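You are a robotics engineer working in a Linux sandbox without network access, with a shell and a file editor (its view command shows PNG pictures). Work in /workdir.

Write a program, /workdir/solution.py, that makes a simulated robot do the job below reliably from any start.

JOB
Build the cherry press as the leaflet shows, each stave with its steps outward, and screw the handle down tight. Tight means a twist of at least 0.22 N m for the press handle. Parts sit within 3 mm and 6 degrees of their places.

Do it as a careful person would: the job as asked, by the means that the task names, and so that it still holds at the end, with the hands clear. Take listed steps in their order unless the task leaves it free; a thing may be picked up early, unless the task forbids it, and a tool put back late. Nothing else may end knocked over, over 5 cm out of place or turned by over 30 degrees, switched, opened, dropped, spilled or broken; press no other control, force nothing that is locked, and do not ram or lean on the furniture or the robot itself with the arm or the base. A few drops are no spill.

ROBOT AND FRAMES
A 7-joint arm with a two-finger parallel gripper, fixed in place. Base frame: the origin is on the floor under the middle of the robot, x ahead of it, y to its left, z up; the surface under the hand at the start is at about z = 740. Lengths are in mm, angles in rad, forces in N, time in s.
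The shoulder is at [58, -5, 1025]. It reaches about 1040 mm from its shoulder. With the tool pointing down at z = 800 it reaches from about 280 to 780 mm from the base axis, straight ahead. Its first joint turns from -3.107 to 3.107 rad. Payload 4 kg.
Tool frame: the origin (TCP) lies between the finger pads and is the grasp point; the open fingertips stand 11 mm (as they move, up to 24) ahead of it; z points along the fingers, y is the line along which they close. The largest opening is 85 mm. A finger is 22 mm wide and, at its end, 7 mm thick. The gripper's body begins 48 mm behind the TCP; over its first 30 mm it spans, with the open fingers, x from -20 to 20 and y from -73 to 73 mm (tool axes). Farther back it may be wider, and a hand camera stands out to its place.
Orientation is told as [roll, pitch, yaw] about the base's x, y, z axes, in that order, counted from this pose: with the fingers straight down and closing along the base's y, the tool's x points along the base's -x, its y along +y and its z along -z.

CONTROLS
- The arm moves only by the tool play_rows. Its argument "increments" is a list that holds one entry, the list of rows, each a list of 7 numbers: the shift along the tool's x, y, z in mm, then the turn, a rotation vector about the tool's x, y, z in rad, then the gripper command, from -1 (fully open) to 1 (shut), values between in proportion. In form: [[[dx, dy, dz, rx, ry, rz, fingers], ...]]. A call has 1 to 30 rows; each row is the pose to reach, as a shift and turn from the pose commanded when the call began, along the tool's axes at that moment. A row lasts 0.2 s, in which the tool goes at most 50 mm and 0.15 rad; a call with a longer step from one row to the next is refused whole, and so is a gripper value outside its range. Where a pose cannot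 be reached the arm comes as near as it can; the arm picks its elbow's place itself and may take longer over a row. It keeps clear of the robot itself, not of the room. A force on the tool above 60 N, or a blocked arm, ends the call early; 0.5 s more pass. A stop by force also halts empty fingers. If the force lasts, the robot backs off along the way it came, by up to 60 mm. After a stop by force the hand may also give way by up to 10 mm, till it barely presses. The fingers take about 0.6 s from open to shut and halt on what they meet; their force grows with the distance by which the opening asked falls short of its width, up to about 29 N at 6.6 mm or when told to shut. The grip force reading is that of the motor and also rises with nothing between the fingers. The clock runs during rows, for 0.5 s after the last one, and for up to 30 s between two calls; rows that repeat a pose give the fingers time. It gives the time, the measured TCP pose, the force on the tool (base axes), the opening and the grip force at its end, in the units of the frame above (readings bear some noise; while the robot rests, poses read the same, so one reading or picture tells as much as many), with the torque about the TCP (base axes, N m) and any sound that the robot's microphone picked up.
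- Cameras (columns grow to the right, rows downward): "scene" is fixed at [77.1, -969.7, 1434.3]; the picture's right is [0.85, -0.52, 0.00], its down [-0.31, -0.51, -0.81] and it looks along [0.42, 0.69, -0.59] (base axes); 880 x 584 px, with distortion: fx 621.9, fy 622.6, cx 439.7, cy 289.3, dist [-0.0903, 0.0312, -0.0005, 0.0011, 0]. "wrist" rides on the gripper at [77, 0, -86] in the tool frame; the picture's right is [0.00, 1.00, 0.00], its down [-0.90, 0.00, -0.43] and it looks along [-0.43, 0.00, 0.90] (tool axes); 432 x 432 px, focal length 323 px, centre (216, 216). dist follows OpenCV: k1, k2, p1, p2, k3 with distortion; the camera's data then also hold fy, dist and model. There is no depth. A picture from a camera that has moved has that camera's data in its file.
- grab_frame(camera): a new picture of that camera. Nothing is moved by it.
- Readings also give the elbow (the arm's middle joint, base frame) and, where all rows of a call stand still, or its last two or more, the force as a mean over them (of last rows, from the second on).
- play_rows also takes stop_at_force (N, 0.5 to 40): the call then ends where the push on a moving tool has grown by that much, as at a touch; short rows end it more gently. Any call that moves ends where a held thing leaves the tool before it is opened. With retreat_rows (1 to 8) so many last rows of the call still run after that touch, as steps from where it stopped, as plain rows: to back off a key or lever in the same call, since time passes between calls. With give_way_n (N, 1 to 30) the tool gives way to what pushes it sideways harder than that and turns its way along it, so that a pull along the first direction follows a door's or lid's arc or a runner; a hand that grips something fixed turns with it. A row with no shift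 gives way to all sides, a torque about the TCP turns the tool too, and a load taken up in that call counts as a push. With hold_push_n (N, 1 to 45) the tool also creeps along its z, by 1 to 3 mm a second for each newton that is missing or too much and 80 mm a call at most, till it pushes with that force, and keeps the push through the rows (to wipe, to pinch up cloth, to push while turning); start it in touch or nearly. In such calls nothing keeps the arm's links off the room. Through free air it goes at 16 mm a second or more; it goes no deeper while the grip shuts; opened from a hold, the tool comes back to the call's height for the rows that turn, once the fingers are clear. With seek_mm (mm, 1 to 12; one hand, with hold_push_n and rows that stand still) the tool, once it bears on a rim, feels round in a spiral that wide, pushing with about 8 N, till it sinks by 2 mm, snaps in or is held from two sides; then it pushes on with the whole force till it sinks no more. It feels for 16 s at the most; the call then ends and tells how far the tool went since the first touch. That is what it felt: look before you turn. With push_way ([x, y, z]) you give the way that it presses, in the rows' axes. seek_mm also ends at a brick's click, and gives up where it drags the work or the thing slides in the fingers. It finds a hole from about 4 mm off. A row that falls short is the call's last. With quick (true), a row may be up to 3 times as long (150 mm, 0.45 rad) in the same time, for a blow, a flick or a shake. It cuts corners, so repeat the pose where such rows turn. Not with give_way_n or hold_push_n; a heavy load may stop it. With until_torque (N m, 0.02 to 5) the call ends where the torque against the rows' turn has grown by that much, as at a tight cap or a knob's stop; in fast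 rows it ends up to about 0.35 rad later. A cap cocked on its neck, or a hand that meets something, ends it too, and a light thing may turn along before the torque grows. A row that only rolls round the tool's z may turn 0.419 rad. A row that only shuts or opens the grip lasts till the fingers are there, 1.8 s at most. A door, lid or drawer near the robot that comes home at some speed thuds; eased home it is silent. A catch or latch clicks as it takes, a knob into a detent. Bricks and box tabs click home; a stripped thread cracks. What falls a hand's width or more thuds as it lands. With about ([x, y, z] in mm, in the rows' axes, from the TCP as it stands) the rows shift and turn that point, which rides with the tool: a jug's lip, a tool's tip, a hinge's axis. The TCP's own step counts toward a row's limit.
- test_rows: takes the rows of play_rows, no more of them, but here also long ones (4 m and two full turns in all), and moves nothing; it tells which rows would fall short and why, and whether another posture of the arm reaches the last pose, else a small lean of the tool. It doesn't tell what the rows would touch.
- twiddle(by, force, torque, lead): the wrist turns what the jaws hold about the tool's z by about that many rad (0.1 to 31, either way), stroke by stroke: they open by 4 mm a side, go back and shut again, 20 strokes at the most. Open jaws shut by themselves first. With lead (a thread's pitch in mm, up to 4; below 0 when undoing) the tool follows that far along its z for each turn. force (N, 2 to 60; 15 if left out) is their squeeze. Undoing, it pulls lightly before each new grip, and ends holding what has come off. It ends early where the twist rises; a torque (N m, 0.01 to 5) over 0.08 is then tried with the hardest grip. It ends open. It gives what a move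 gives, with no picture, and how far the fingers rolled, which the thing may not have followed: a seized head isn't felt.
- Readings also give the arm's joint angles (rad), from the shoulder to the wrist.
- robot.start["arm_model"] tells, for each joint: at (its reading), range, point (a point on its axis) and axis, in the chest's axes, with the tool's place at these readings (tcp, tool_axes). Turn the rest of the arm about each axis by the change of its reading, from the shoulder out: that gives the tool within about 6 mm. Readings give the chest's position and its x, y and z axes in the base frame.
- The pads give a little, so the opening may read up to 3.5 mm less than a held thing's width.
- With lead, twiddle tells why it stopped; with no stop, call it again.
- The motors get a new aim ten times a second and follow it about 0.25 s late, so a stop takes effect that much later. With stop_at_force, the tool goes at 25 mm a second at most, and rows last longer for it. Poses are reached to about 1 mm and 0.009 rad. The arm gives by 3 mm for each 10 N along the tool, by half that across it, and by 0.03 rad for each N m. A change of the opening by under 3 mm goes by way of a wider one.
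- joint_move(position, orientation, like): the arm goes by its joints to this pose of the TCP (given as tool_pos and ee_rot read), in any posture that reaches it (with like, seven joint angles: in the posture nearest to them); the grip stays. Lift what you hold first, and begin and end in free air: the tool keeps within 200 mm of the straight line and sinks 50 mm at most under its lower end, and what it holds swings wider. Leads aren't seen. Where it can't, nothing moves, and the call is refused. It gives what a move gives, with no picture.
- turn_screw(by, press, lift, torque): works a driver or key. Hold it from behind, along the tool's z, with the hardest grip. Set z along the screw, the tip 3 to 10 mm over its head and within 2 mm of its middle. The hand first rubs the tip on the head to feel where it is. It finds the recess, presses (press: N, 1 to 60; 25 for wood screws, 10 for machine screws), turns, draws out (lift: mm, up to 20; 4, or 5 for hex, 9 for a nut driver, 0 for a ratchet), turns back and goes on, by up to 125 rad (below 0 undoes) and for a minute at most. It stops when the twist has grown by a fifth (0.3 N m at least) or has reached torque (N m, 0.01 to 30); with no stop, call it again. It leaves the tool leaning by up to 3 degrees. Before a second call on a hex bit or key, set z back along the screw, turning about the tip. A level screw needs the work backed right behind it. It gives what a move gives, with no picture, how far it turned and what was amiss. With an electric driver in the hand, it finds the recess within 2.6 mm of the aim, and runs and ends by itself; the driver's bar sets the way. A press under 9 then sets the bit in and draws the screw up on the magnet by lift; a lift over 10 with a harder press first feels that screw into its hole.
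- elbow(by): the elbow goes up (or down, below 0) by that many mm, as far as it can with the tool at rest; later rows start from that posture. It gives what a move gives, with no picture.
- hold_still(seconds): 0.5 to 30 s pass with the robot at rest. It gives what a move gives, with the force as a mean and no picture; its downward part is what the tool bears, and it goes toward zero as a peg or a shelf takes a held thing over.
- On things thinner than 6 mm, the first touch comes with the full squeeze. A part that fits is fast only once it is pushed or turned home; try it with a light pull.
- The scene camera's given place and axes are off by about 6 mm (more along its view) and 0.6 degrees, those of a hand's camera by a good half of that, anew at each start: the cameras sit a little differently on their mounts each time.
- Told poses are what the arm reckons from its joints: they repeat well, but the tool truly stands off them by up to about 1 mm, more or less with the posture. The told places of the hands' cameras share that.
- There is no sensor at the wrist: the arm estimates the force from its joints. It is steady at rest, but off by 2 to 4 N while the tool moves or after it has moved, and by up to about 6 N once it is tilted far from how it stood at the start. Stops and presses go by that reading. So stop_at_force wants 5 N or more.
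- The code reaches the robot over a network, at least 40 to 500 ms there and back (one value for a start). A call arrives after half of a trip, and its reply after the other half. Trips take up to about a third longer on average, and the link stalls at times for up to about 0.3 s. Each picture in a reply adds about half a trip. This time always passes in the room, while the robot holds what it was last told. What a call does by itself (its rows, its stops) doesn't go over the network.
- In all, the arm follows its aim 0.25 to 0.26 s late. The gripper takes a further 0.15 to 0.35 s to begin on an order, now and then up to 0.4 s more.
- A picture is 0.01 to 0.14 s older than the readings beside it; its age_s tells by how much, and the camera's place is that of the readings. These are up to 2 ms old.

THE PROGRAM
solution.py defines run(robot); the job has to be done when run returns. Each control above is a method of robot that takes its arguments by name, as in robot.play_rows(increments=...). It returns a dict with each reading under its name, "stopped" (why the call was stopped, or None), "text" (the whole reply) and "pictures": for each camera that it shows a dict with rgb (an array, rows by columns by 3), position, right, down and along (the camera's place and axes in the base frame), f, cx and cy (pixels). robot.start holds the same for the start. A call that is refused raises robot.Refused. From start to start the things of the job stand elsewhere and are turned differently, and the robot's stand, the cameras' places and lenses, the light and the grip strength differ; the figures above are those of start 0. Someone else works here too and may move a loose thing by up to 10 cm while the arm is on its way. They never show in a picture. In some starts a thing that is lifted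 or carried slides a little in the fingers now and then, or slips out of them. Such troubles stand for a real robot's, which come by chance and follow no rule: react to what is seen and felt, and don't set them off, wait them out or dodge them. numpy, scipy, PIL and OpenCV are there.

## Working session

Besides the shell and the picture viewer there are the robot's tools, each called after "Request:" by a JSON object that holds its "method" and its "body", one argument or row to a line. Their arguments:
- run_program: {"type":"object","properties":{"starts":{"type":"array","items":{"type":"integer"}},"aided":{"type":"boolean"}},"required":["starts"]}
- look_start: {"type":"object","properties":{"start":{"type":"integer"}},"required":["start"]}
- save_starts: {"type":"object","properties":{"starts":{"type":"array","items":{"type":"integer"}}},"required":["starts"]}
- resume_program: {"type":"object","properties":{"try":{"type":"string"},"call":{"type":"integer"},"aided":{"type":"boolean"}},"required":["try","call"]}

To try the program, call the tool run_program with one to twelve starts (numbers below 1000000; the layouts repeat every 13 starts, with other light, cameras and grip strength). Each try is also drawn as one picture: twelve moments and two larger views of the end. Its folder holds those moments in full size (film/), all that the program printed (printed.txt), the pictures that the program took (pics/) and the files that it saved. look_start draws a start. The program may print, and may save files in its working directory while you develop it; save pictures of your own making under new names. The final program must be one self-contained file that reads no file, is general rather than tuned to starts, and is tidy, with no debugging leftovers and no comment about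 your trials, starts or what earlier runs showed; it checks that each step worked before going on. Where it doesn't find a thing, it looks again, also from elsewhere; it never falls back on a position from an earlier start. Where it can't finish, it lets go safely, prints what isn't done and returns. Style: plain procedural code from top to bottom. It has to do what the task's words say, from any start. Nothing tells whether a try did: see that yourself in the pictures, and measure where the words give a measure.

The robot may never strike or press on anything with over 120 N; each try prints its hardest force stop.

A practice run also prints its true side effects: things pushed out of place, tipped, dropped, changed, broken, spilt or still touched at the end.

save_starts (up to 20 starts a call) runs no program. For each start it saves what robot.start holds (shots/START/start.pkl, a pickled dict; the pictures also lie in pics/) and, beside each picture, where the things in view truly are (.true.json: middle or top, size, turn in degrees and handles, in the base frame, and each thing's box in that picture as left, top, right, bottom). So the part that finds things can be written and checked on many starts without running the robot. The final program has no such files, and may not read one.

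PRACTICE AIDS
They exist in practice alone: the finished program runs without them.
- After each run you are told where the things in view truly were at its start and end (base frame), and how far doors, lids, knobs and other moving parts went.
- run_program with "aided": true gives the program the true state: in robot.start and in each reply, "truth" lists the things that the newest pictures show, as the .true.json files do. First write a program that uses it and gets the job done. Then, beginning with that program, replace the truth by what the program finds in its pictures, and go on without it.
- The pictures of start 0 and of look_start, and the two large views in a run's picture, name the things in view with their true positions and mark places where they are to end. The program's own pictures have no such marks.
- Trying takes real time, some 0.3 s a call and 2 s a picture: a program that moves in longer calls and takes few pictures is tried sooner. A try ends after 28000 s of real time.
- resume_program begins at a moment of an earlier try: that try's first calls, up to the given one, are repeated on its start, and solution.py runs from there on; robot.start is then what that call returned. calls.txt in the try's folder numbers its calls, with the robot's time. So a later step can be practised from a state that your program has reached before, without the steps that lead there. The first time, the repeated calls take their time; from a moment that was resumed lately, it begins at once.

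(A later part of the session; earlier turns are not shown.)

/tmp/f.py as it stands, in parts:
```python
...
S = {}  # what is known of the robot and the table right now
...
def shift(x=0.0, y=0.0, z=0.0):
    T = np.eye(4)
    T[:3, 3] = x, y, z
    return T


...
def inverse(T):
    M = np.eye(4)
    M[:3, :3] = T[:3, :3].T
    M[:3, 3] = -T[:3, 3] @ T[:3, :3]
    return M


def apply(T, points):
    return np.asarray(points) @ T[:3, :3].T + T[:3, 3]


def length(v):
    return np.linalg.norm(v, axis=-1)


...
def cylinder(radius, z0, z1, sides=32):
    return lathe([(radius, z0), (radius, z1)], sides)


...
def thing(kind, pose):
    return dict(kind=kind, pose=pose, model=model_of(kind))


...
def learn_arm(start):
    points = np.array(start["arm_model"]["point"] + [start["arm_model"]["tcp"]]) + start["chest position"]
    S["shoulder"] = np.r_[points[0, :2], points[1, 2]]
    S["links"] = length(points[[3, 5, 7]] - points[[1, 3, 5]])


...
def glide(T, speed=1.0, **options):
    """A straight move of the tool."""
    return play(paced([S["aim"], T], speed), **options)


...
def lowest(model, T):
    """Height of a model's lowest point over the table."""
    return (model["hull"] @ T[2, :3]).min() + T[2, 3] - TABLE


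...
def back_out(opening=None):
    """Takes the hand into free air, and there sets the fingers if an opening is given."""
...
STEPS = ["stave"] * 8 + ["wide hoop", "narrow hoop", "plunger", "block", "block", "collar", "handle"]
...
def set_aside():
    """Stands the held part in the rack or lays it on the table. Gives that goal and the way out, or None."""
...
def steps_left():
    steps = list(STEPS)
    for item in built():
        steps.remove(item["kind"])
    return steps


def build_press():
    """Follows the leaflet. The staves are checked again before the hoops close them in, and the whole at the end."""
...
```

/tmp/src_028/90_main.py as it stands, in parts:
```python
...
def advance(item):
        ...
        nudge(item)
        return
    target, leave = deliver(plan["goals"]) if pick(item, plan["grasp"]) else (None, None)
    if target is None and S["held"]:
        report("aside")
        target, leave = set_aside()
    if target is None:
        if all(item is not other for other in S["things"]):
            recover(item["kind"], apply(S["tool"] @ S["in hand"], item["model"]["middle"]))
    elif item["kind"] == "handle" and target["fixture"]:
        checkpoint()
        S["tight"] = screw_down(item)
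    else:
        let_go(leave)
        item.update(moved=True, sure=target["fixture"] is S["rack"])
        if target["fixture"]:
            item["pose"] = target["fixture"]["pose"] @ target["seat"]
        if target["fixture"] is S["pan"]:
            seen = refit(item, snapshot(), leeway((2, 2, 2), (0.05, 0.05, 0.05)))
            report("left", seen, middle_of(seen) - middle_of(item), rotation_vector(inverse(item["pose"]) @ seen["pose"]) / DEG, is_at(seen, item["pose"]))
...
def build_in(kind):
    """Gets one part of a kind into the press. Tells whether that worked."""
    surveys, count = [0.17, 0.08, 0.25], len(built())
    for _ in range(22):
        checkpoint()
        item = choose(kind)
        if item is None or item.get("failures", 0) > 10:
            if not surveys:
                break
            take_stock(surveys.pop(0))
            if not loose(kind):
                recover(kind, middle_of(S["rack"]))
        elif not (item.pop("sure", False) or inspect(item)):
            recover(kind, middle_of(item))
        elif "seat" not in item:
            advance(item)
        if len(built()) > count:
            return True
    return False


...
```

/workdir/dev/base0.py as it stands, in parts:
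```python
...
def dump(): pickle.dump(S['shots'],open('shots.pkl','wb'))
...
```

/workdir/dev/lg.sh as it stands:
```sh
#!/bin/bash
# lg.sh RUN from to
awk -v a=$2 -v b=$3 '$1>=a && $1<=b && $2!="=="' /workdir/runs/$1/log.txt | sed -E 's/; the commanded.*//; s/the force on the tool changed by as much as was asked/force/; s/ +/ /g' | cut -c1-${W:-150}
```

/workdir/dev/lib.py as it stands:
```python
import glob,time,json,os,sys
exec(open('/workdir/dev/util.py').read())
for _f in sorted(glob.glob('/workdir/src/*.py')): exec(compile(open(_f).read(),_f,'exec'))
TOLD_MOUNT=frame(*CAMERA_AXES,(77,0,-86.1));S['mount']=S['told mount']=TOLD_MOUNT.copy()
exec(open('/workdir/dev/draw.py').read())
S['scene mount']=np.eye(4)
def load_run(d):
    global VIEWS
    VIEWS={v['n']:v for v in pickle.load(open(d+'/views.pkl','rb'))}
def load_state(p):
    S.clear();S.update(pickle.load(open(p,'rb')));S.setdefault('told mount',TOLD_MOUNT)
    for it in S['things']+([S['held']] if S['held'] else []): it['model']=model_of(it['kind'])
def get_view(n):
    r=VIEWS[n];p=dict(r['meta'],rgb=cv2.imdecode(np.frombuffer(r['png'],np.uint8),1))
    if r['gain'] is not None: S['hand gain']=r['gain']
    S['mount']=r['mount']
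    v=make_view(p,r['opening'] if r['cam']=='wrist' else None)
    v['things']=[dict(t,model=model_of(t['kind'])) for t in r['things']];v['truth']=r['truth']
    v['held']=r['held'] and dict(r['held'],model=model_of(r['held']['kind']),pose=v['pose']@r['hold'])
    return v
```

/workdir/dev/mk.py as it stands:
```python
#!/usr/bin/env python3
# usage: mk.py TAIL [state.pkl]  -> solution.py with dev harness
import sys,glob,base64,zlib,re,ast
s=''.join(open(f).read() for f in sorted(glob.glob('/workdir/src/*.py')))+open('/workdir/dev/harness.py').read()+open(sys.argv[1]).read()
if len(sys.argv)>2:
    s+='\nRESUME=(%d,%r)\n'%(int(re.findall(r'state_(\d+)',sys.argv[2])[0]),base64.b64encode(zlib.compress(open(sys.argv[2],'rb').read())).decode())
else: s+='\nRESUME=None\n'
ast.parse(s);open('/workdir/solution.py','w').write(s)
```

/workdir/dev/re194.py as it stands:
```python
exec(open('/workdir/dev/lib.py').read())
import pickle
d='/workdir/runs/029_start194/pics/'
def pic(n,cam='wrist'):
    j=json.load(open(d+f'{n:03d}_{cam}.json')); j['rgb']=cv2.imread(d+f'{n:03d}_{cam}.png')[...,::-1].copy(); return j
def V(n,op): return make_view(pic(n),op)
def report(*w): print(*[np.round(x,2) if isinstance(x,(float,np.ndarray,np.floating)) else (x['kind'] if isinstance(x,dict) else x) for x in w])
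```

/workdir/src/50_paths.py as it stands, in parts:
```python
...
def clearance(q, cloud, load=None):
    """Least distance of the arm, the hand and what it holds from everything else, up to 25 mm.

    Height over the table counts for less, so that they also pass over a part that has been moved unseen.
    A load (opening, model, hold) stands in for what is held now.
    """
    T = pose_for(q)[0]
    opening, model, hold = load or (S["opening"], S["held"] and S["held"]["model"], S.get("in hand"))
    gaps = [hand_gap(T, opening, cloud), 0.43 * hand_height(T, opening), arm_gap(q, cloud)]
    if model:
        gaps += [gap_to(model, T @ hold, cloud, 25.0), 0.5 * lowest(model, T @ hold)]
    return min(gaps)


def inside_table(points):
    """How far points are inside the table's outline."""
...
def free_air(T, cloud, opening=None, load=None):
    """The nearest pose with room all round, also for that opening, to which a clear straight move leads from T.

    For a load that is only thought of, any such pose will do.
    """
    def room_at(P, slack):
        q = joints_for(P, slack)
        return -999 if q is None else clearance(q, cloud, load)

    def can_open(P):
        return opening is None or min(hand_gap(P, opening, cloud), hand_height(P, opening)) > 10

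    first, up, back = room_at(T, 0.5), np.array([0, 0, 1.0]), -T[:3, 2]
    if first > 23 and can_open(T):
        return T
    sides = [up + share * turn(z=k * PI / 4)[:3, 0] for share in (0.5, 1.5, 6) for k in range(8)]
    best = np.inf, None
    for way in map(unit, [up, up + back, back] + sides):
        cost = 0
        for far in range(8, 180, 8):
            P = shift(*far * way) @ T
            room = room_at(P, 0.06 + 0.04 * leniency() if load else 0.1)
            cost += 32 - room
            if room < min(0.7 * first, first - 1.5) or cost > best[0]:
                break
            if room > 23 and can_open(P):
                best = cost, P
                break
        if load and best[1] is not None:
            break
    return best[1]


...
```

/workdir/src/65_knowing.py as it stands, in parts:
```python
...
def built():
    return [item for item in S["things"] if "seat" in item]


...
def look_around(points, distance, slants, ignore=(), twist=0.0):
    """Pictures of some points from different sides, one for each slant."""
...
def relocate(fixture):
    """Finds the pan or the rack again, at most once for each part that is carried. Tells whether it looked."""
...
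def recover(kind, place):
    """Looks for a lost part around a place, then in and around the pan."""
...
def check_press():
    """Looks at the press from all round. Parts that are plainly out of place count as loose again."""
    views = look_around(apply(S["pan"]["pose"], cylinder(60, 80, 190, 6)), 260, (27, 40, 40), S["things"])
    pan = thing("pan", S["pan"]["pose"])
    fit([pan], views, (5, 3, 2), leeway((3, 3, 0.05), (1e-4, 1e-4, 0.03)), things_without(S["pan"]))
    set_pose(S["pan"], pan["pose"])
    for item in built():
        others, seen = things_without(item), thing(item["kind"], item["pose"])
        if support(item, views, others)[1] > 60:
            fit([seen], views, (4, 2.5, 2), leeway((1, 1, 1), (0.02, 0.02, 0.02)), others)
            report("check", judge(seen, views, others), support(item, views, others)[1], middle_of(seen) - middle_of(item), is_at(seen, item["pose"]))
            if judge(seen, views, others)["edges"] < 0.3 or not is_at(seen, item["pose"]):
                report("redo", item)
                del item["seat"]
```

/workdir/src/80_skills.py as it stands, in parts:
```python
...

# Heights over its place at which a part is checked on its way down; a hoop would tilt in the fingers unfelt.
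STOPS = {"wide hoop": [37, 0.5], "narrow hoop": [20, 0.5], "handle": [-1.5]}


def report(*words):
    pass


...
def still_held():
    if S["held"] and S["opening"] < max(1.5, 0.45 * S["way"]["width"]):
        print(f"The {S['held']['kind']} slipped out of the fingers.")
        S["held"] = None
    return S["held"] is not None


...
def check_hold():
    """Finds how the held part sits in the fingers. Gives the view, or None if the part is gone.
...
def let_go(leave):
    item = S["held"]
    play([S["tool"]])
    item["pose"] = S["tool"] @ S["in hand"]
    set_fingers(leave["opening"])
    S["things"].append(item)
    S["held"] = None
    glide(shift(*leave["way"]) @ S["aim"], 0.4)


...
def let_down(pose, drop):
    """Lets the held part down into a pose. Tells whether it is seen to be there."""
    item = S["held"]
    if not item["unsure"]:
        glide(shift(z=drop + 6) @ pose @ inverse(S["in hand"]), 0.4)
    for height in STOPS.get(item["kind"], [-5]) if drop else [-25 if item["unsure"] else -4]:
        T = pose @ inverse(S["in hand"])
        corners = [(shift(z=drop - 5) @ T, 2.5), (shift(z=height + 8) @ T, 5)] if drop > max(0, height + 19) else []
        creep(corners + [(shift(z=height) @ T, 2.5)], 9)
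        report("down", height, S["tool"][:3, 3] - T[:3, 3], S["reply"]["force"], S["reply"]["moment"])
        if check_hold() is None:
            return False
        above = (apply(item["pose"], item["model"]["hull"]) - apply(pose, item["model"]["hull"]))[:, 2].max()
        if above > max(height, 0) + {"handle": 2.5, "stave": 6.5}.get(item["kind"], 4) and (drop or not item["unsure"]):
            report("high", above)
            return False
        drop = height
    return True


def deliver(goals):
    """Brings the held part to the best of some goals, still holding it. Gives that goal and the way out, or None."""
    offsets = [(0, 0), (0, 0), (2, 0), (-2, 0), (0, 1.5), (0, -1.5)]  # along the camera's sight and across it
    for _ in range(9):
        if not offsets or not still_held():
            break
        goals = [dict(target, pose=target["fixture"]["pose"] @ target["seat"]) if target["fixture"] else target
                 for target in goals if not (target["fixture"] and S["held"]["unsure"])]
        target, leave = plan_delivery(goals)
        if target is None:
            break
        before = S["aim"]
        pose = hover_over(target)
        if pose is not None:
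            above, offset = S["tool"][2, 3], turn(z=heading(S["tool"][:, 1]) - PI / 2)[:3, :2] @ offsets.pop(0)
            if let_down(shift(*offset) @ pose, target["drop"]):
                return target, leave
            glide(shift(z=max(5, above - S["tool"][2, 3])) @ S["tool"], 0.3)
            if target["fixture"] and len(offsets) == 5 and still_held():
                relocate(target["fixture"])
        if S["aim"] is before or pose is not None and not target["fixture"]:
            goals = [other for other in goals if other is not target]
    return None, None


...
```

View /workdir/v/a.png

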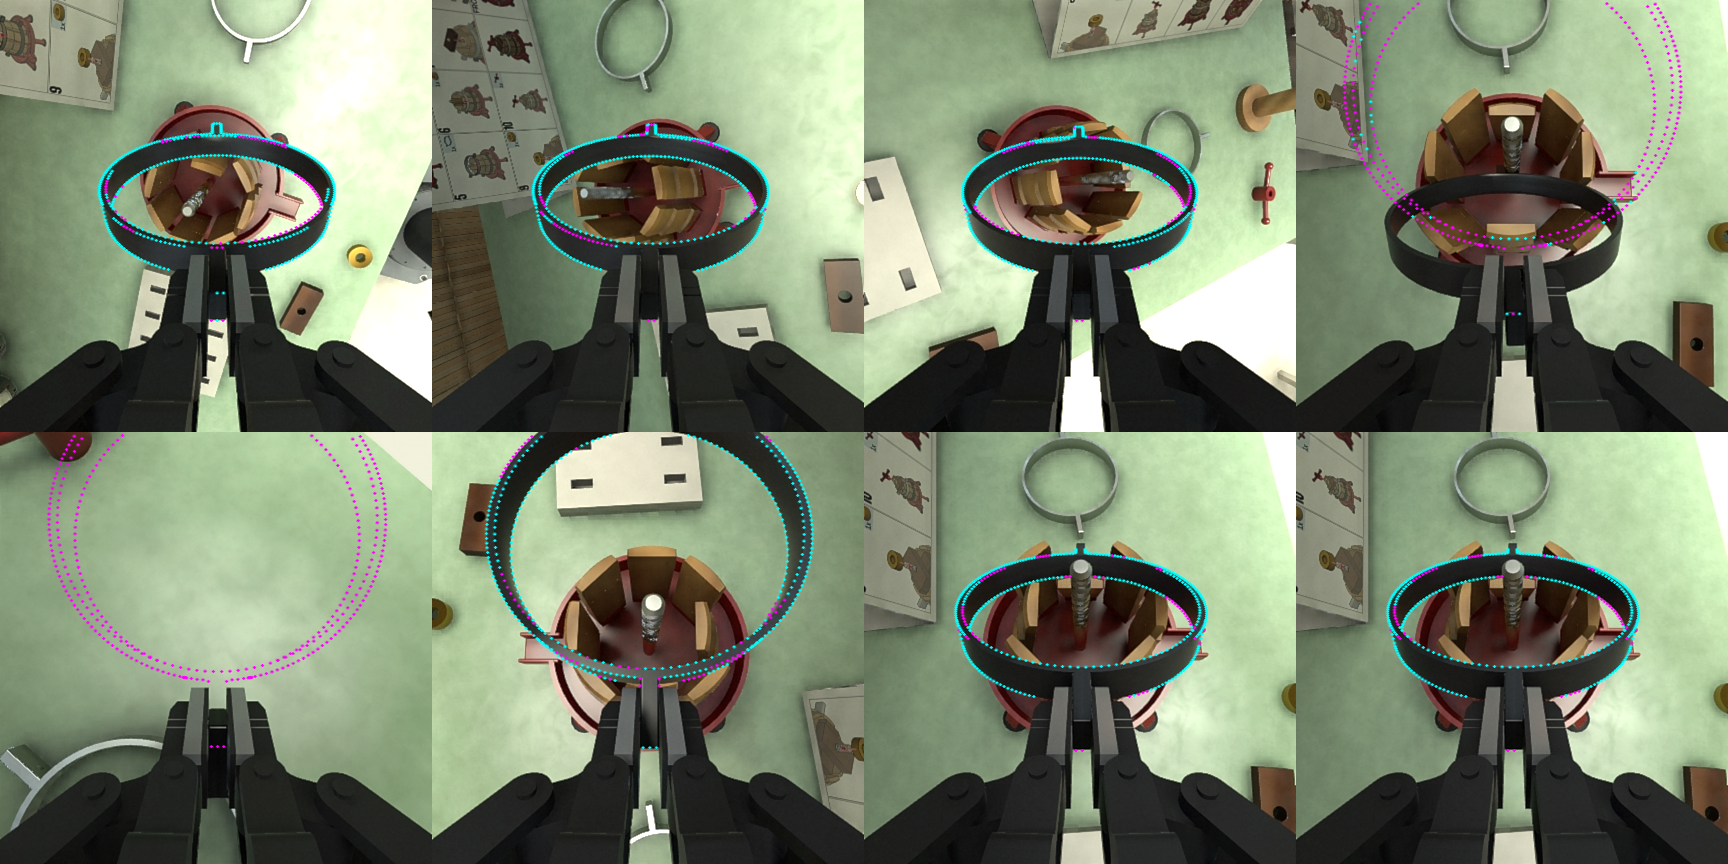

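```bash
cd /workdir; python3 - <<'E'
def sub(f,a,b):
    s=open(f).read(); assert s.count(a)==1,(f,a,s.count(a)); open(f,'w').write(s.replace(a,b))
import glob
K='src/80_skills.py';P=glob.glob('src/50_*')[0];N=glob.glob('src/65_*')[0];M='src/90_main.py'
sub(P,'''    A load (opening, model, hold) stands in for what is held now.
''','''    A load (opening, model, hold) stands in for what is held now. A part whose hold is unsure may hang down.
''')
sub(P,'''0.5 * lowest(model, T @ hold)]
    return min(gaps)''','''0.5 * lowest(model, T @ hold)]
    if model and not load and S["held"].get("unsure"):
        hanging = T[:3, 3] - (0, 0, length(apply(hold, model["middle"])))
        gaps.append(length(cloud - hanging).min() - model["radius"])
    return min(gaps)''')
sub(P,'''    For a load that is only thought of, any such pose will do.
''','''    For a load that is only thought of, any such pose will do. A part that may be caught goes straight up if it can.
''')
sub(P,'''for far in range(8, 180, 8):''','''for far in range(8, 240 if caught else 180, 8):''')
sub(P,'''    best = np.inf, None
    for way in map''','''    best, caught = (np.inf, None), S["held"] and not load and first < 3
    for way in map''')
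sub(P,'''        if load and best[1] is not None:''','''        if (load or caught) and best[1] is not None:''')
sub(K,'''# Heights over its place at which a part is checked on its way down; a hoop would tilt in the fingers unfelt.
STOPS = {"wide hoop": [37, 0.5], "narrow hoop": [20, 0.5], "handle": [-1.5]}
''','''# Heights over its place at which a part is checked on its way down, and by how much it may be too high there.
# A hoop that catches would tilt in the fingers unfelt; once past the last ledge it slides home by itself.
STOPS = {"wide hoop": [(37, 5), (0.5, 15)], "narrow hoop": [(20, 5), (0.5, 15)], "stave": [(-5, 6.5)],
         "handle": [(-1.5, 2.5)]}
''')
sub(K,'''    item = S["held"]
    if not item["unsure"]:
        glide(shift(z=drop + 6) @ pose @ inverse(S["in hand"]), 0.4)
    for height in STOPS.get(item["kind"], [-5]) if drop else [-25 if item["unsure"] else -4]:
''','''    item, stops = S["held"], STOPS.get(S["held"]["kind"], [(-5, 4)])
    if not item["unsure"]:
        glide(shift(z=drop + 6) @ pose @ inverse(S["in hand"]), 0.4)
    for height, allowed in stops if drop else [(-25 if item["unsure"] else -4, stops[0][1])]:
''')
sub(K,'''        if above > max(height, 0) + {"handle": 2.5, "stave": 6.5}.get(item["kind"], 4) and (drop or not item["unsure"]):
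''','''        report("above", above - max(height, 0))
        if above > max(height, 0) + allowed and (drop or not item["unsure"]):
''')
sub(K,'''            if target["fixture"] and len(offsets) == 5 and still_held():
                relocate(target["fixture"])
''','''            if target["fixture"] and check_hold():
                if len(offsets) == 5:
                    relocate(target["fixture"])
                if S["held"]["kind"].endswith("hoop") and not check_press():
                    break
''')
sub(N,'''    """Looks at the press from all round. Parts that are plainly out of place count as loose again."""
    views = look_around(apply(S["pan"]["pose"], cylinder(60, 80, 190, 6)), 260, (27, 40, 40), S["things"])
    pan = thing("pan", S["pan"]["pose"])
''','''    """Looks at the press from all round and tells whether all is well. Parts out of place count as loose again."""
    views = look_around(apply(S["pan"]["pose"], cylinder(60, 80, 190, 6)), 260, (27, 40, 40), S["things"])
    pan, count = thing("pan", S["pan"]["pose"]), len(built())
''')
sub(N,'''                del item["seat"]
''','''                del item["seat"]
    return len(built()) == count
''')
sub(M,'''            recover(item["kind"], apply(S["tool"] @ S["in hand"], item["model"]["middle"]))
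''','''            recover(item["kind"], apply(S["tool"] @ S["in hand"], item["model"]["middle"]))
            if item["kind"].endswith("hoop"):
                check_press()
''')
sub(M,'''    """Gets one part of a kind into the press. Tells whether that worked."""''','''    """Gets one part of a kind into the press, unless an earlier one proves to be out of place. False if it gives up."""''')
sub(M,'''        if len(built()) > count:''','''        if len(built()) != count:''')
E
sed -n '/^def bed_down/,$p' src/60_*.py; cat src/75_*.py
```

```text
def bed_down(item, views, others):
    """Gives a freely fitted part its exact resting pose where it is close to one."""
    if has_fallen(item):
        item["pose"] = plainest_pose(item["kind"], item["pose"])
    kind, T = item["kind"], item["pose"]
    for rest in RESTS.get(kind, [UPRIGHT]):
        spin = T @ inverse(rest)
        if tilt_of(spin) < 6 * DEG:
            flat = thing(kind, laid(kind, rest, middle_of(item), heading(spin[:, 0])))
            if abs(middle_of(flat)[2] - middle_of(item)[2]) < 3:
                fit([flat], views, (3, 2), FLAT, others)
                if kind.endswith("hoop"):
                    find_lugs(flat, views, others)
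                if judge(flat, views, others)["edges"] > item["edges"] - 0.03:
                    item.update(flat)
    return item


def find(kind, views, centre, half, known):
    """Looks for one more part of a kind within a square on the table."""
    found = []
    for k, rest in enumerate(RESTS.get(kind, [UPRIGHT])):
        if kind == "stave" and k % 2:
            continue
        for place, yaw in likely_places(kind, k, views, centre, half, known, 3):
            best = views_of(place, views, 3)
            if len(best) < 2:
                continue
            if kind == "stave":
                item = best_fit(kind, stave_guesses(place, yaw), best, known, FREE)
            else:
                flips = [np.eye(4), OVER] if kind == "handle" else [np.eye(4)]
                item = best_fit(kind, [laid(kind, flip @ rest, place, yaw) for flip in flips], best, known, FLAT)
                if item["edges"] < GOOD[kind] and kind not in ("pan", "rack"):
                    propped = [laid(kind, rest, place, yaw, lift) for lift in (0, 9, 18)]
                    item = max(item, best_fit(kind, propped, best, known, FREE), key=lambda each: each["merit"])
            if is_real(item, known):
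                found.append(bed_down(item, best, known))
                if item["edges"] > GOOD[kind]:
                    return item
    return max(found, key=lambda item: item["edges"], default=None)


def evidence(kind, view, known):
    """For every third pixel: how much it speaks for one more part of a kind, and the depth of the known things."""
    shown, items = cv2.blur(colour_map(view, COLOUR[kind]), (3, 3))[::3, ::3], known + fingers_in(view)
    depth, owner, _ = trace(items, *rays_through(view, 3 * np.argwhere(shown > -1)[:, ::-1]))
    alike = [COLOUR.get(item["kind"], "black") == COLOUR[kind] or kind.endswith("hoop") for item in items] + [False]
    alike = ndimage.binary_dilation(np.array(alike)[owner].reshape(shown.shape))
    worth = np.where(alike, 0 if kind.endswith("hoop") else 0.5 * shown - 0.4, 2 * shown - 1)
    return np.dstack([worth, np.minimum(depth, 3000).reshape(shown.shape)]).astype(np.float32)


def vote(points, views, maps):
    """How much the views speak for each row of points belonging to the part that is looked for."""
    total = -np.clip(TABLE - points[..., 2], 0, 5)
    for view, chart in zip(views, maps):
        pixels, seen = project(view, points)
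        worth, depth = np.moveaxis(sample(chart, pixels / 3), -1, 0)
        camera = camera_of(view)
        total += worth * (seen & ((points - camera[:3, 3]) @ camera[:3, 2] < depth + 2))
    return total.mean(1)


def odd_guesses(kind, views, centre, half, known):
    """Poses of any tilt in which a part would best cover the unexplained patches of its colour."""
    random, model, maps = np.random.default_rng(0), model_of(kind), [evidence(kind, view, known) for view in views]
    body = random.choice(skin_of(kind), 50) - model["middle"]
    spots = random.uniform((-half, -half, 0), (half, half, 1), (30000, 3))
    spots = np.c_[spots[:, :2] + centre[:2], TABLE + 3 + 200 * spots[:, 2] ** 2]
    spots = np.tile(spots[np.argsort(-vote(spots[:, None], views, maps))[:100]], (15, 1))
    axes = Rotation.random(len(spots), 0).as_matrix()
    places = spots - np.einsum("nij,nj->ni", axes, random.choice(body, len(spots)))
    scores = np.full(len(spots), -99.0)
    for step in range(120):
        size = 0.5 * 0.98 ** step * random.random((len(places), 1))
        new_axes = Rotation.from_rotvec(size * random.normal(size=places.shape)).as_matrix() @ axes
        new_places = places + 25 * size * random.normal(size=places.shape)
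        new_scores = vote(new_places[:, None] + body @ new_axes.transpose(0, 2, 1), views, maps)
        better = new_scores > scores
        axes[better], places[better], scores[better] = new_axes[better], new_places[better], new_scores[better]
        if step % 24 == 23:
            best = np.argsort(-scores)[:len(scores) // 2]
            axes, places, scores = axes[best], places[best], scores[best]
    guesses = []
    for R, place in zip(axes[scores > max(0.1, 0.6 * scores[0])], places):
        T = frame(*R.T, place) @ shift(*-model["middle"])
        if all(distance_to(model, apply(inverse(other) @ T, body + model["middle"])).max() > 7 for other in guesses):
            guesses.append(T)
    if kind == "stave":
        return [T @ about(model["middle"], turn(z=k * PI / 2) @ flip)
                for T in guesses[:3] for k in range(4) for flip in (UPRIGHT, OVER)] + guesses[3:8]
    return guesses[:8]


def find_anyhow(kind, views, centre, half, known):
    """Looks for a part that may also lean on something, or have fallen into the pan or into its place."""
    found = [find(kind, views, centre, half, known)]
    if found[0] is None or found[0]["edges"] < GOOD[kind]:
        guesses = odd_guesses(kind, views, centre, half, known)
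        if length((centre - S["pan"]["pose"][:3, 3])[:2]) < half:
            guesses += [target["pose"] for target in press_goals(kind)[:6]]
        if guesses:
            found.append(bed_down(best_fit(kind, guesses, views, known, FREE), views, known))
    found = [item for item in found if item and is_real(item, known)]
    return max(found, key=lambda item: item["merit"], default=None)


def table_points(views):
    """Points where the views show the table top."""
    grid = grid_over((0, 0), 1500, 10)
    for view in views:
        if "votes" not in view:
            pixels, seen = project(view, grid)
            votes = np.where((colour_map(view, "green") > 0.9) & (view["rgb"][..., 1] > 70), 3, -2)
            view["votes"] = seen * sample((votes * ~cover(view, fingers_in(view), 6)).astype(np.float32), pixels)
    green = ndimage.binary_opening(sum(view["votes"] for view in views) > 0, iterations=2)
    labels, count = ndimage.label(ndimage.binary_dilation(green, iterations=6))
    return grid[green & (labels == 1 + np.argmax(ndimage.sum(green, labels, np.arange(1, count + 2))))][:, :2]


def map_table(views):
    corners = cv2.boxPoints(cv2.minAreaRect(table_points(views).astype(np.float32))).astype(float)
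    S["outline"], S["table middle"] = ConvexHull(corners).equations, corners.mean(0)
    S["table half"] = np.abs(corners - corners.mean(0)).max()


def map_clutter(views):
    """Points on the tall things that are not part of the kit, on fences around the table, and on the robot's stand."""
    grid = grid_over(S["table middle"], S["table half"] + 260, 10, 4)
    free, strange = np.zeros((2, *grid.shape[:2]), bool)
    greens = [cv2.erode(colour_map(view, "green"), np.ones((3, 3))) for view in views]
    for view, green in zip(views, greens):
        pixels, seen = project(view, grid)
        free |= seen & (sample(green, pixels) > 0.9)
        strange |= seen & (sample(cover(view, S["things"] + fingers_in(view), 4).astype(np.float32), pixels) == 0)
    kit = np.vstack([apply(item["pose"], skin_of(item["kind"]))[::5, :2] for item in S["things"]])
    strange &= cKDTree(kit).query(grid[..., :2], distance_upper_bound=15)[0] > 14
    labels = ndimage.label(ndimage.binary_opening(strange & ~free & (inside_table(grid) > 25), np.ones((4, 4))))[0]
    columns = grid[labels > 0][:, None] + np.arange(0, 300, 10)[:, None] * [0, 0, 1]
    solid = np.ones(columns.shape[:2], bool)
    for view, green in zip(views, greens if len(columns) else []):
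        pixels, seen = project(view, columns)
        solid &= ~(seen & (sample(green, pixels) > 0.9))
    block = np.zeros((*labels.shape, solid.shape[1]), bool)
    block[labels > 0] = np.logical_and.accumulate(solid, 1)
    block &= np.isin(labels, labels[block[..., 7]])[..., None]
    row, column, level = np.nonzero(block & ~ndimage.binary_erosion(block, border_value=1))
    beyond = grid[::2, ::2, :2] @ S["outline"][:, :2].T + S["outline"][:, 2]
    front = S["outline"][:, 2].argmax()
    margin = np.where(S["outline"][:, :2] @ S["outline"][front, :2] < -0.5, 0, 220)
    beyond = np.delete(beyond - margin, front, -1).max(-1) + 999 * (beyond[..., front] > 0)
    fence = grid[::2, ::2][np.abs(beyond - 10) < 10][:, None] + np.arange(0, 500, 25)[:, None] * [0, 0, 1]
    stand = lathe([(140, z) for z in np.arange(TABLE, TABLE + 200, 25)], 40)
    points = np.vstack([grid[row, column] + 10 * level[:, None] * [0, 0, 1], fence.reshape(-1, 3),
                        stand + (40, 0, 0), stand * (1, 1.15, 1) - (40, 0, 0)])
    S["clutter"] = points[length(points - S["shoulder"]) < 1150]


def survey_pose(bearing, far):
    radius, lean = (690, 0.68) if far else (400, 0.42)
    return shift(*S["shoulder"][:2]) @ turn(z=bearing) @ shift(radius, 0, 1075) @ turn(y=PI - lean) @ turn(z=PI)


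def survey(offset=0.0):
    """A picture of the scene camera, then pictures from high over all of the table that the arm can reach."""
    views, visited = [scene_view()], set()
    while True:
        ground = table_points(views) - S["shoulder"][:2]
        wanted = []
        for step, far in itertools.product(range(-7, 8), (False, True)):
            spot = (830 if far else 470) * turn(z=step * 0.34 + offset)[:2, 0]
            if (step, far) not in visited and (step == 0 or np.sum(length(ground - spot) < 130) > 40):
                wanted.append((step, far))
        if not wanted:
            return views
        step, far = min(wanted, key=lambda stop: (stop[0], stop[1] == stop[0] % 2))
        visited.add((step, far))
        if travel(survey_pose(step * 0.34 + offset, far)):
            views.append(snapshot())


# ---------------------------------------------------------------- pushing a part that cannot be gripped

def pushed(item, point, way, far):
    """The poses that a part goes through on the table as a point of it is pushed along, 5 mm apart."""
    poses, middle = [item["pose"]], middle_of(item)
    for k in range(far // 5):
        arm = (point + 5 * k * way - middle) * (1, 1, 0)
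        spin = np.cross(arm, 5 * way)[2] / ((0.55 * item["model"]["radius"]) ** 2 + arm @ arm)
        step = shift(*5 * way) @ about(point + 5 * k * way, turn(z=spin))
        poses.append(step @ poses[-1])
        middle = apply(step, middle)
    return [pose for pose in poses if difference(pose, poses[0])[1] < 62 * DEG]


def push_start(point, way, far, cloud, own):
    """A pose of the shut hand, just behind a point of a part, from which it can push that far, and its cost."""
    floor = max(TABLE, own[:, 2].min(), own[np.argsort(length((own - point)[:, :2]))[:60], 2].min() - 6) - TABLE
    bearings = [heading(point - S["shoulder"])]
    if length((point - S["pan"]["pose"][:3, 3])[:2]) < 150:
        bearings += [heading(S["pan"]["pose"][:3, 3] - point), heading(way)]
    for lean, bearing, roll in itertools.product((0, 20, 32, 44, 52, 59), bearings, (0, None, PI / 2, -PI / 2)):
        spin = heading(way) - bearing if roll is None else roll
        attitude = turn(z=bearing) @ turn(y=-lean * DEG) @ turn(z=spin + PI)
        for back in (14, 20, 27, 36):
            T = shift(*point - back * way) @ attitude @ DOWN @ shift(z=-fingertip(0))
            T = shift(z=floor + 3.5 - hand_height(T, 0)) @ T
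            if joints_for(T) is None or apply(T, (0, 0, fingertip(0)))[2] > TABLE + floor + 15:
                break
            if hand_gap(T, 0, own, 5) < 2.5:
                continue
            line = [shift(*way * step) @ T for step in np.arange(0, far + 10, 8)]
            if all(joints_for(P) is not None and hand_gap(P, 0, cloud, 5) > 1.5 for P in line):
                entry = way_out(T, 0, np.vstack([cloud, own]), 1.5)
                if entry is not None:
                    return dict(tool=T, entry=entry, cost=(lean / 50) ** 2)
            break
    return None


def plan_push(item):
    """The push that leaves a part easiest to grip."""
    middle, own = middle_of(item), apply(item["pose"], skin_of(item["kind"]))
    cloud, firm = around(cloud_without(item), middle), around(cloud_without(*loose()), middle)
    options = []
    for angle, share in itertools.product(range(0, 360, 30), (0.12, 0.3, 0.5, 0.7, 0.88)):
        way, aside = turn(z=angle * DEG + heading(item["pose"][:, 2 if item["kind"] == "stave" else 0]))[:3, :2].T
        lane = own[np.abs(own @ aside - (own @ aside).min() - share * np.ptp(own @ aside)) < 8]
        point = lane[lane @ way < (lane @ way).min() + 2].mean(0)
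        poses = pushed(item, point, way, 100)
        gaps = np.array([[gap_to(item["model"], pose, points, 20) for points in (firm, cloud)] for pose in poses])
        jammed = np.logical_or.accumulate(gaps < np.minimum(gaps[0], 0) - 2.5)
        for count in {min(len(poses) - 1, most) for most in (4, 8, 14, 20)}:
            place = apply(poses[count], item["model"]["middle"])
            if not jammed[count, 0] and inside_table(place) > min(45, inside_table(middle)):
                cost = 3 * jammed[count, 1] - gaps[count, 1] / 15 + count / 15
                cost += ((length((place - S["shoulder"])[:2]) - 560) / 150) ** 2
                cost += max(0, 160 - length((place - S["pan"]["pose"][:3, 3])[:2])) / 10
                options.append((cost, point, way, 5 * count, poses[count]))
    best, checks = dict(cost=99), 0
    for cost, point, way, far, pose in sorted(options, key=lambda option: option[0]):
        start = cost < best["cost"] and checks < 60 and push_start(point, way, far, cloud, own)
        if start:
            checks += 1
            later = thing(item["kind"], pose)
            cost += start["cost"] + DEAD_END / (1 + len(usable(later, grasps_of(later), cloud, 8))) - DEAD_END / 9
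            if cost < best["cost"]:
                best = dict(start, cost=cost, way=way, far=far, pose=pose)
    return best if "way" in best else None


def nudge(item):
    """Pushes a part along whatever it lies on, with the shut fingers."""
    push = plan_push(item) if lowest(item["model"], item["pose"]) < 70 else None
    report("push", push and (push["cost"], push["way"], push["far"]))
    if push is None:
        return
    T = push["tool"]
    back_out(0)
    if travel(shift(*push["entry"]) @ T):
        if creep([(shift(*8 * unit(push["entry"])) @ T, 5), (T, 3)], 8):
            if creep([(shift(*(push["far"] + 5) * push["way"]) @ T, 5)], 10):
                item["pose"] = push["pose"]
            glide(shift(*-4 * push["way"]) @ S["aim"], 0.3)
        glide(shift(*(push["entry"] + (0, 0, 45)) / 2) @ S["aim"], 0.4)
```

```bash
cd /workdir; cat > /tmp/mkstate.py <<'E'
exec(open('/workdir/dev/re194.py').read())
load_state('/tmp/s194b.pkl')
learn_arm(pickle.load(open('shots/194/start.pkl','rb')))
S['fingers']=1.0
for n in (673,677,679):
    v=V(n,5.5); snapshot=lambda:v; check_hold()
for it in S['things']+[S['held']]: it.pop('model')
print(S.keys(), S['pan'] is S['things'][0])
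for n in (630,631,694): pickle.dump(dict(S),open('/tmp/state_%04d.pkl'%n,'wb'))
E
python3 /tmp/mkstate.py
cat > dev/t6.py <<'E'
CAP = 1500
def dev_main(robot):
    S['aim'] = S['tool']; item = S['held']
    if check_hold():
        relocate(S['pan']); report('PRESS', check_press())
    if S['held']:
        t, l = set_aside()
        if t: let_go(l); item['moved'] = True
    if all(item is not o for o in S['things']): recover(item['kind'], apply(S["tool"] @ S["in hand"], item["model"]["middle"])); check_press()
    del STEPS[10:]
    build_press(); back_out(50); print(steps_left())
E
python3 dev/mk.py dev/t6.py /tmp/state_0631.pkl
```

```text
hold 0.81 [-0.55  0.13  0.5 ] [-0.07 -0.36  0.05] 5.5
hold 0.82 [-1.44 -0.13  1.97] [ 0.01 -1.2  -0.08] 5.5
hold 0.82 [-0.29  0.03  0.46] [-0.02 -0.19 -0.  ] 5.5
dict_keys(['fingers', 'held', 'tight', 'things', 'clutter', 'scene mount', 'reply', 'tool', 'opening', 'aim', 'shoulder', 'links', 'mount', 'told mount', 'scene gain', 'hand gain', 'outline', 'table middle', 'table half', 'pan', 'rack', 'way', 'first up', 'found again', 'in hand', 'as gripped']) True
```

Request:
{"method": "resume_program", "body": {
  "try": "029_start194",
  "call": 631,
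  "aided": true
}}

```text
start 194: the program ran to its end; ended at 1463 s after 196 calls; force stops 0; side effects: none; picture: runs/031_start194/film.png
truly, at the start (base frame, mm): cherry press pan middle [549.0, 393.0, 844.0], turned -49.0 degrees; oak stave middle [341.0, 797.0, 749.0], turned 150.0 degrees; oak stave middle [229.0, 392.0, 749.0], turned -117.0 degrees; oak stave middle [419.0, 471.0, 749.0], turned 135.0 degrees; oak stave middle [169.0, 700.0, 756.0], turned -64.0 degrees; oak stave middle [517.0, 701.0, 749.0], turned 117.0 degrees; oak stave middle [128.0, 644.0, 749.0], turned 152.0 degrees; oak stave middle [154.0, 461.0, 749.0], turned -40.0 degrees; oak stave middle [448.0, 227.0, 749.0], turned 111.0 degrees; wide hoop middle [582.0, 126.0, 748.0], turned -49.0 degrees; narrow hoop middle [731.0, 233.0, 748.0], turned 138.0 degrees; pressing plunger middle [915.0, 93.0, 790.0], turned 158.0 degrees; spacer block middle [307.0, 393.0, 748.0], turned -52.0 degrees; spacer block middle [140.0, 521.0, 748.0], turned 68.0 degrees; thrust collar middle [348.0, 278.0, 746.0], turned 72.0 degrees; press handle middle [780.0, -17.0, 756.0], turned -152.0 degrees
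truly, at the end (base frame, mm): cherry press pan middle [549.0, 393.0, 844.0], turned -49.0 degrees; oak stave middle [395.0, 367.0, 747.0], turned 145.0 degrees; oak stave middle [603.0, 409.0, 848.0], turned -96.0 degrees; oak stave middle [563.0, 449.0, 846.0], turned -4.0 degrees; oak stave middle [604.0, 443.0, 845.0], turned -47.0 degrees; oak stave middle [584.0, 374.0, 846.0], turned -139.0 degrees; wide hoop middle [685.0, 73.0, 748.0], turned -90.0 degrees; pressing plunger middle [915.0, 93.0, 790.0], turned 158.0 degrees; spacer block middle [307.0, 393.0, 748.0], turned -52.0 degrees; spacer block middle [140.0, 521.0, 748.0], turned 68.0 degrees; thrust collar middle [348.0, 278.0, 746.0], turned 72.0 degrees; press handle middle [780.0, -17.0, 756.0], turned -152.0 degrees
)
                          ~~~~^^^^^^^^^
KeyError: 'edges'

calls 827 real 1267 cpu 46
```

```bash
cd /workdir; W=170 dev/lg.sh 031_start194 631 900 | head -150; tail -22 runs/031_start194/log.txt
```

```text
633 hold 0.815 [ 0.5 -0. -1.4] [ 0. 0.9 -0. ] 6.8
642 relocate pan 0.808 [-0.4 -0.1 -0. ]
652 check stave e0.81 at[602. 439. 843.] d[-1.3 -1. -1.5] tilt 1/0 143 [-0.2 0.3 -0.7] True
652 check stave e0.69 at[563. 458. 844.] d[-0.2 -1.1 -0.9] tilt 0/0 173 [-0. -0.1 -0.1] True
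652 check stave e0.68 at[522. 444. 844.] d[-0.7 -0.8 -0.6] tilt 0/0 170 [0.7 0.3 0.2] True
652 check stave e0.62 at[503. 404. 844.] d[-0.9 -1. -0.9] tilt 0/0 155 [ 0.7 -0.8 -0.1] True
652 check stave e0.70 at[517. 364. 843.] d[-1.1 -0.3 -1.8] tilt 0/0 219 [ 0.4 0.1 -1. ] True
652 check stave e0.72 at[556. 345. 844.] d[-1. -0.1 -1.4] tilt 0/0 285 [ 0.4 0.6 -0.6] True
652 check stave e0.69 at[597. 359. 844.] d[-1.1 -0.3 -1.1] tilt 0/0 294 [ 0. 0.3 -0.3] True
652 check stave e0.67 at[616. 398. 844.] d[-0.4 0.2 -1.2] tilt 0/0 200 [-0.5 0.7 -0.4] True
652 PRESS True
655 wide swing 0.358 0.831 -25.5
655 hold 0.358 [ 1.8 -0.1 -0.9] [0.1 0.5 0.1] 6.8
657 wide swing 0.343 0.855 -22.4
657 hold 0.343 [-0.3 -0.1 0.2] [-0. -0. 0.] 6.8
658 ! play_rows stopped in row 14: force
658 down -25 [ 0.1 -0.4 0.5] [-0.7, -1.7, 1.0] [0.1, -0.16, 0.09]
659 hold 0.776 [-1.4 0.3 0.5] [-0.2 -0.2 -0. ] 6.8
659 above -0.284
668 plan wide hoop e0.75 at[682. 73. 748.] d[-0.7 0.2 0. ] tilt 0/0 (pan lug 0.394)
672 pregrasp 0.74 0.231 [ 0.1 -0.3 -0.1]
676 hold 0.803 [-0.3 0.1 0.9] [-0. -0.6 0. ] 6.8
680 wide swing 0.166 0.816 200
680 hold 0.816 [-44.3 0.4 34.3] [ -0. -38.8 -0. ] 6.8
680 aside
685 slid (3 0.2) 0.112 0.77 -400 53.2
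685 hold 0.77 [-15.1 -0.3 2.9] [ 0.1 -10.8 0.1] 6.8
688 wide swing 0.0792 0.797 72.9
688 hold 0.797 [-37.5 0.3 -3. ] [ -0.3 -25.8 0. ] 6.8
691 slid (3 0.2) 0.005 0.877 -372 128
691 hold 0.877 [-22.3 -0.2 -11. ] [ 0. -17.4 0.1] 6.8
692 ! play_rows stopped in row 30: force
702 again wide hoop e0.21 at[611. 606. 748.] d[ 0.3 -8.5 -0. ] tilt 0/0 wide hoop e0.77 at[611. 614. 748.] d[-0.4 -0.3 -0.2] tilt 0/0
704 plan wide hoop e0.79 at[611. 614. 748.] d[-0.4 -0.4 -0.3] tilt 0/0 (pan lug 0.356)
708 pregrasp 0.775 0.241 [-0.1 -0.5 -0.1]
712 hold 0.861 [0. 0.1 0.3] [ 0. -0.2 0.1] 6.8
716 slid (3 0.2) 0.34 0.815 -218 312
716 hold 0.815 [-6.1 -0.1 8.3] [-0.1 -7. -0.1] 6.8
719 wide swing 0.213 0.83 200
719 hold 0.83 [-50.6 -0.2 28.2] [ 0.5 -40.8 -0.2] 6.8
719 aside
724 slid (3 0.2) 0.313 0.765 -198 55.7
724 hold 0.765 [-7.9 0.3 0.4] [-0.2 -5.8 0. ] 6.8
727 hold 0.774 [-3.7 -0.1 0.2] [-0. -2.5 -0. ] 6.8
729 hold 0.769 [-0.3 0. 0.1] [-0. -0.2 -0. ] 6.8
731 down -4 [-0.3 0. -3.8] [1.2, -0.2, -0.3] [-0.09, 0.23, 0.19]
732 slid (3 0.2) 0.318 0.743 -190 20.4
732 hold 0.743 [-3.1 0. -0.6] [ 0. -2.5 -0. ] 6.8
732 above -2.68
741 again wide hoop e0.08 at[588. 607. 807.] d[ 8.5 -9.4 59. ] tilt 42/0 wide hoop e0.83 at[579. 615. 748.] d[-0.7 -1.2 -0. ] tilt 0/0
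743 rack 0.821 [ 1.3 0.6 -0. ]
743 plan wide hoop e0.79 at[579. 615. 748.] d[-0.9 -1. -0.2] tilt 0/0 (pan lug 0.349)
747 pregrasp 0.74 0.229 [ 0.4 0. -0.1]
751 hold 0.858 [-0.6 0.1 0.8] [ 0.1 -0.6 0.1] 6.8
755 wide swing 0.128 0.838 134
755 hold 0.838 [-107.9 -9.1 29.1] [ 6.1 -83.8 -2.6] 8
755 aside
758 slid (6 0.008) 0.507 0.655 -19.1 36
758 hold 0.655 [-16.2 0.3 21.2] [-0.2 -0.9 0.1] 6.8
761 hold 0.645 [-0.2 0.3 -0.1] [-0.1 -0.2 0.1] 6.8
763 hold 0.644 [ 0. 0. -0.] [ 0. 0. -0.] 6.8
765 down -4 [ 0.3 0.5 -4.7] [0.0, -0.8, -1.0] [0.05, 0.24, 0.11]
766 hold 0.646 [ 2.1 -0.6 -3.4] [ 0.3 -0. 0.1] 6.8
766 above -0.723
775 again wide hoop e0.05 at[125. 673. 831.] d[95.3 0.9 82.8] tilt 87/0 wide hoop e0.79 at[ 30. 671. 748.] d[-0.1 -1.2 -0. ] tilt 0/0
777 rack 0.887 [-0.2 0.2 0. ]
777 plan wide hoop e0.78 at[ 30. 671. 748.] d[ 0.1 -1. -0. ] tilt 0/0 (pan lug 0.845)
784 pregrasp 0.781 0.294 [-0.4 0.5 0. ]
788 hold 0.83 [ 0.3 -0. -0.1] [0.1 0.1 0. ] 6.8
792 hold 0.835 [-1.2 0.1 1.6] [ 0. -0.9 0.1] 6.8
792 fixture 0.673 [ 0.7 -0.2 0.6] [-0. 0.1 -0.1]
794 hold 0.838 [-0.3 -0.1 0.5] [-0. -0.5 -0.1] 6.8
794 fixture 0.602 [0.8 0.2 0.7] [ 0.1 0. -0. ]
796 down 37 [ 0.6 -0.2 36.6] [1.0, -1.0, -0.6] [-0.22, 0.09, -0.06]
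797 slid (3 0.2) 0.409 0.735 -1.24 198
797 hold 0.735 [ 12. 0.3 -25.5] [-0.1 19. 0.1] 6.8
797 above 56.6
797 high 93.6
799 hold 0.795 [-0. -0.1 0.1] [-0.1 0. -0.1] 6.8
808 relocate pan 0.754 [ 0.2 0.8 -0. ]
816 check stave e0.20 at[602. 439. 844.] d[-1.8 -3.8 -0.9] tilt 1/4 134 [ 0.4 -0.1 -0.1] True
816 redo stave e0.00 at[602. 439. 844.] d[-2.2 -3.8 -0.8] tilt 0/4
816 check stave e0.17 at[563. 458. 844.] d[-0.2 8.8 -1.7] tilt 0/12 194 [ 0.2 -0.6 0.1] True
816 redo stave e0.00 at[563. 458. 844.] d[-0.3 9.4 -1.8] tilt 0/12
816 check stave e0.19 at[521. 444. 843.] d[-41.9 -4.8 -3.1] tilt 1/12 290 [-0.3 -0.2 -1.3] True
816 redo stave e0.00 at[521. 444. 844.] d[-41.6 -4.6 -1.8] tilt 0/12
816 check stave e0.17 at[502. 405. 844.] d[-16.1 41.5 -0.7] tilt 1/0 297 [-0.3 0.3 0.1] True
816 redo stave e0.00 at[502. 405. 844.] d[-15.8 41.2 -0.8] tilt 0/0
816 check stave e0.59 at[517. 364. 843.] d[-1. -0.1 -1.7] tilt 0/0 249 [ 0.8 -0.1 -0.9] True
816 check stave e0.20 at[555. 344. 844.] d[-0.7 9.4 -1.9] tilt 1/13 117 [-0.1 -0.4 -0.1] True
816 redo stave e0.00 at[555. 345. 844.] d[-0.6 9.7 -1.8] tilt 0/13
816 check stave e0.23 at[596. 360. 844.] d[ 12.3 -14.5 -1.7] tilt 0/25 79.3 [-0.4 0.7 0.1] True
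816 redo stave e0.00 at[597. 359. 844.] d[ 12.7 -15.2 -1.8] tilt 0/25
816 check stave e0.23 at[616. 398. 844.] d[ 13.4 -10.9 -4.1] tilt 1/21 109 [ 0.5 0.2 -0.2] True
816 redo stave e0.00 at[616. 398. 844.] d[ 12.9 -11.1 -3.8] tilt 0/21
816 aside
819 hold 0.797 [-0.7 -0.2 2.5] [ 0.3 -1.8 0. ] 6.8
821 hold 0.799 [-0. 0. 0.] [-0. -0. 0.] 6.8
823 down -4 [ 0.8 0.3 -1.2] [1.3, -0.1, 4.2] [0.08, 0.37, 0.14]
824 hold 0.798 [ 0.3 -0.1 -0.6] [ 0.1 0.1 -0. ] 6.8
824 above 1.05
827 Traceback (most recent call last):
824 above 1.05
827 == checkpoint clock 1.46e+03 real 1266 cpu 45
827 Traceback (most recent call last):
  File "solution.py", line 2471, in run
    dev_main(spy)
    ~~~~~~~~^^^^^
  File "solution.py", line 2488, in dev_main
    build_press(); back_out(50); print(steps_left())
    ~~~~~~~~~~~^^
  File "solution.py", line 2387, in build_press
    if not steps_left() or not build_in(steps_left()[0]):
                               ~~~~~~~~^^^^^^^^^^^^^^^^^
  File "solution.py", line 2361, in build_in
    item = choose(kind)
  File "solution.py", line 2293, in choose
    return min(loose(kind), key=rank, default=None)
  File "solution.py", line 2292, in rank
    + 200 * max(0, 0.65 - item["edges"]))
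                          ~~~~^^^^^^^^^
KeyError: 'edges'

827 == checkpoint clock 1.46e+03 real 1267 cpu 46
```

```bash
cd /workdir; cat > /tmp/seq2.py <<'E'
import pickle,sys,cv2,numpy as np
V=pickle.load(open(sys.argv[1]+'/views.pkl','rb'));a,b=int(sys.argv[2]),int(sys.argv[3]);ims=[]
for v in V:
    if a<=v['n']<=b and v['cam']=='wrist':
        im=cv2.resize(cv2.imdecode(np.frombuffer(v['png'],np.uint8),1)[...,::-1],None,fx=.5,fy=.5,interpolation=cv2.INTER_AREA);cv2.putText(im,str(v['n']),(3,14),0,.5,(0,0,255),1);ims.append(im)
n=8
while len(ims)%n: ims.append(ims[0]*0)
cv2.imwrite('v/seq.png',np.vstack([np.hstack(ims[k:k+n]) for k in range(0,len(ims),n)]));print(len(ims))
E
python3 /tmp/seq2.py runs/031_start194 631 760
```

```text
40
```

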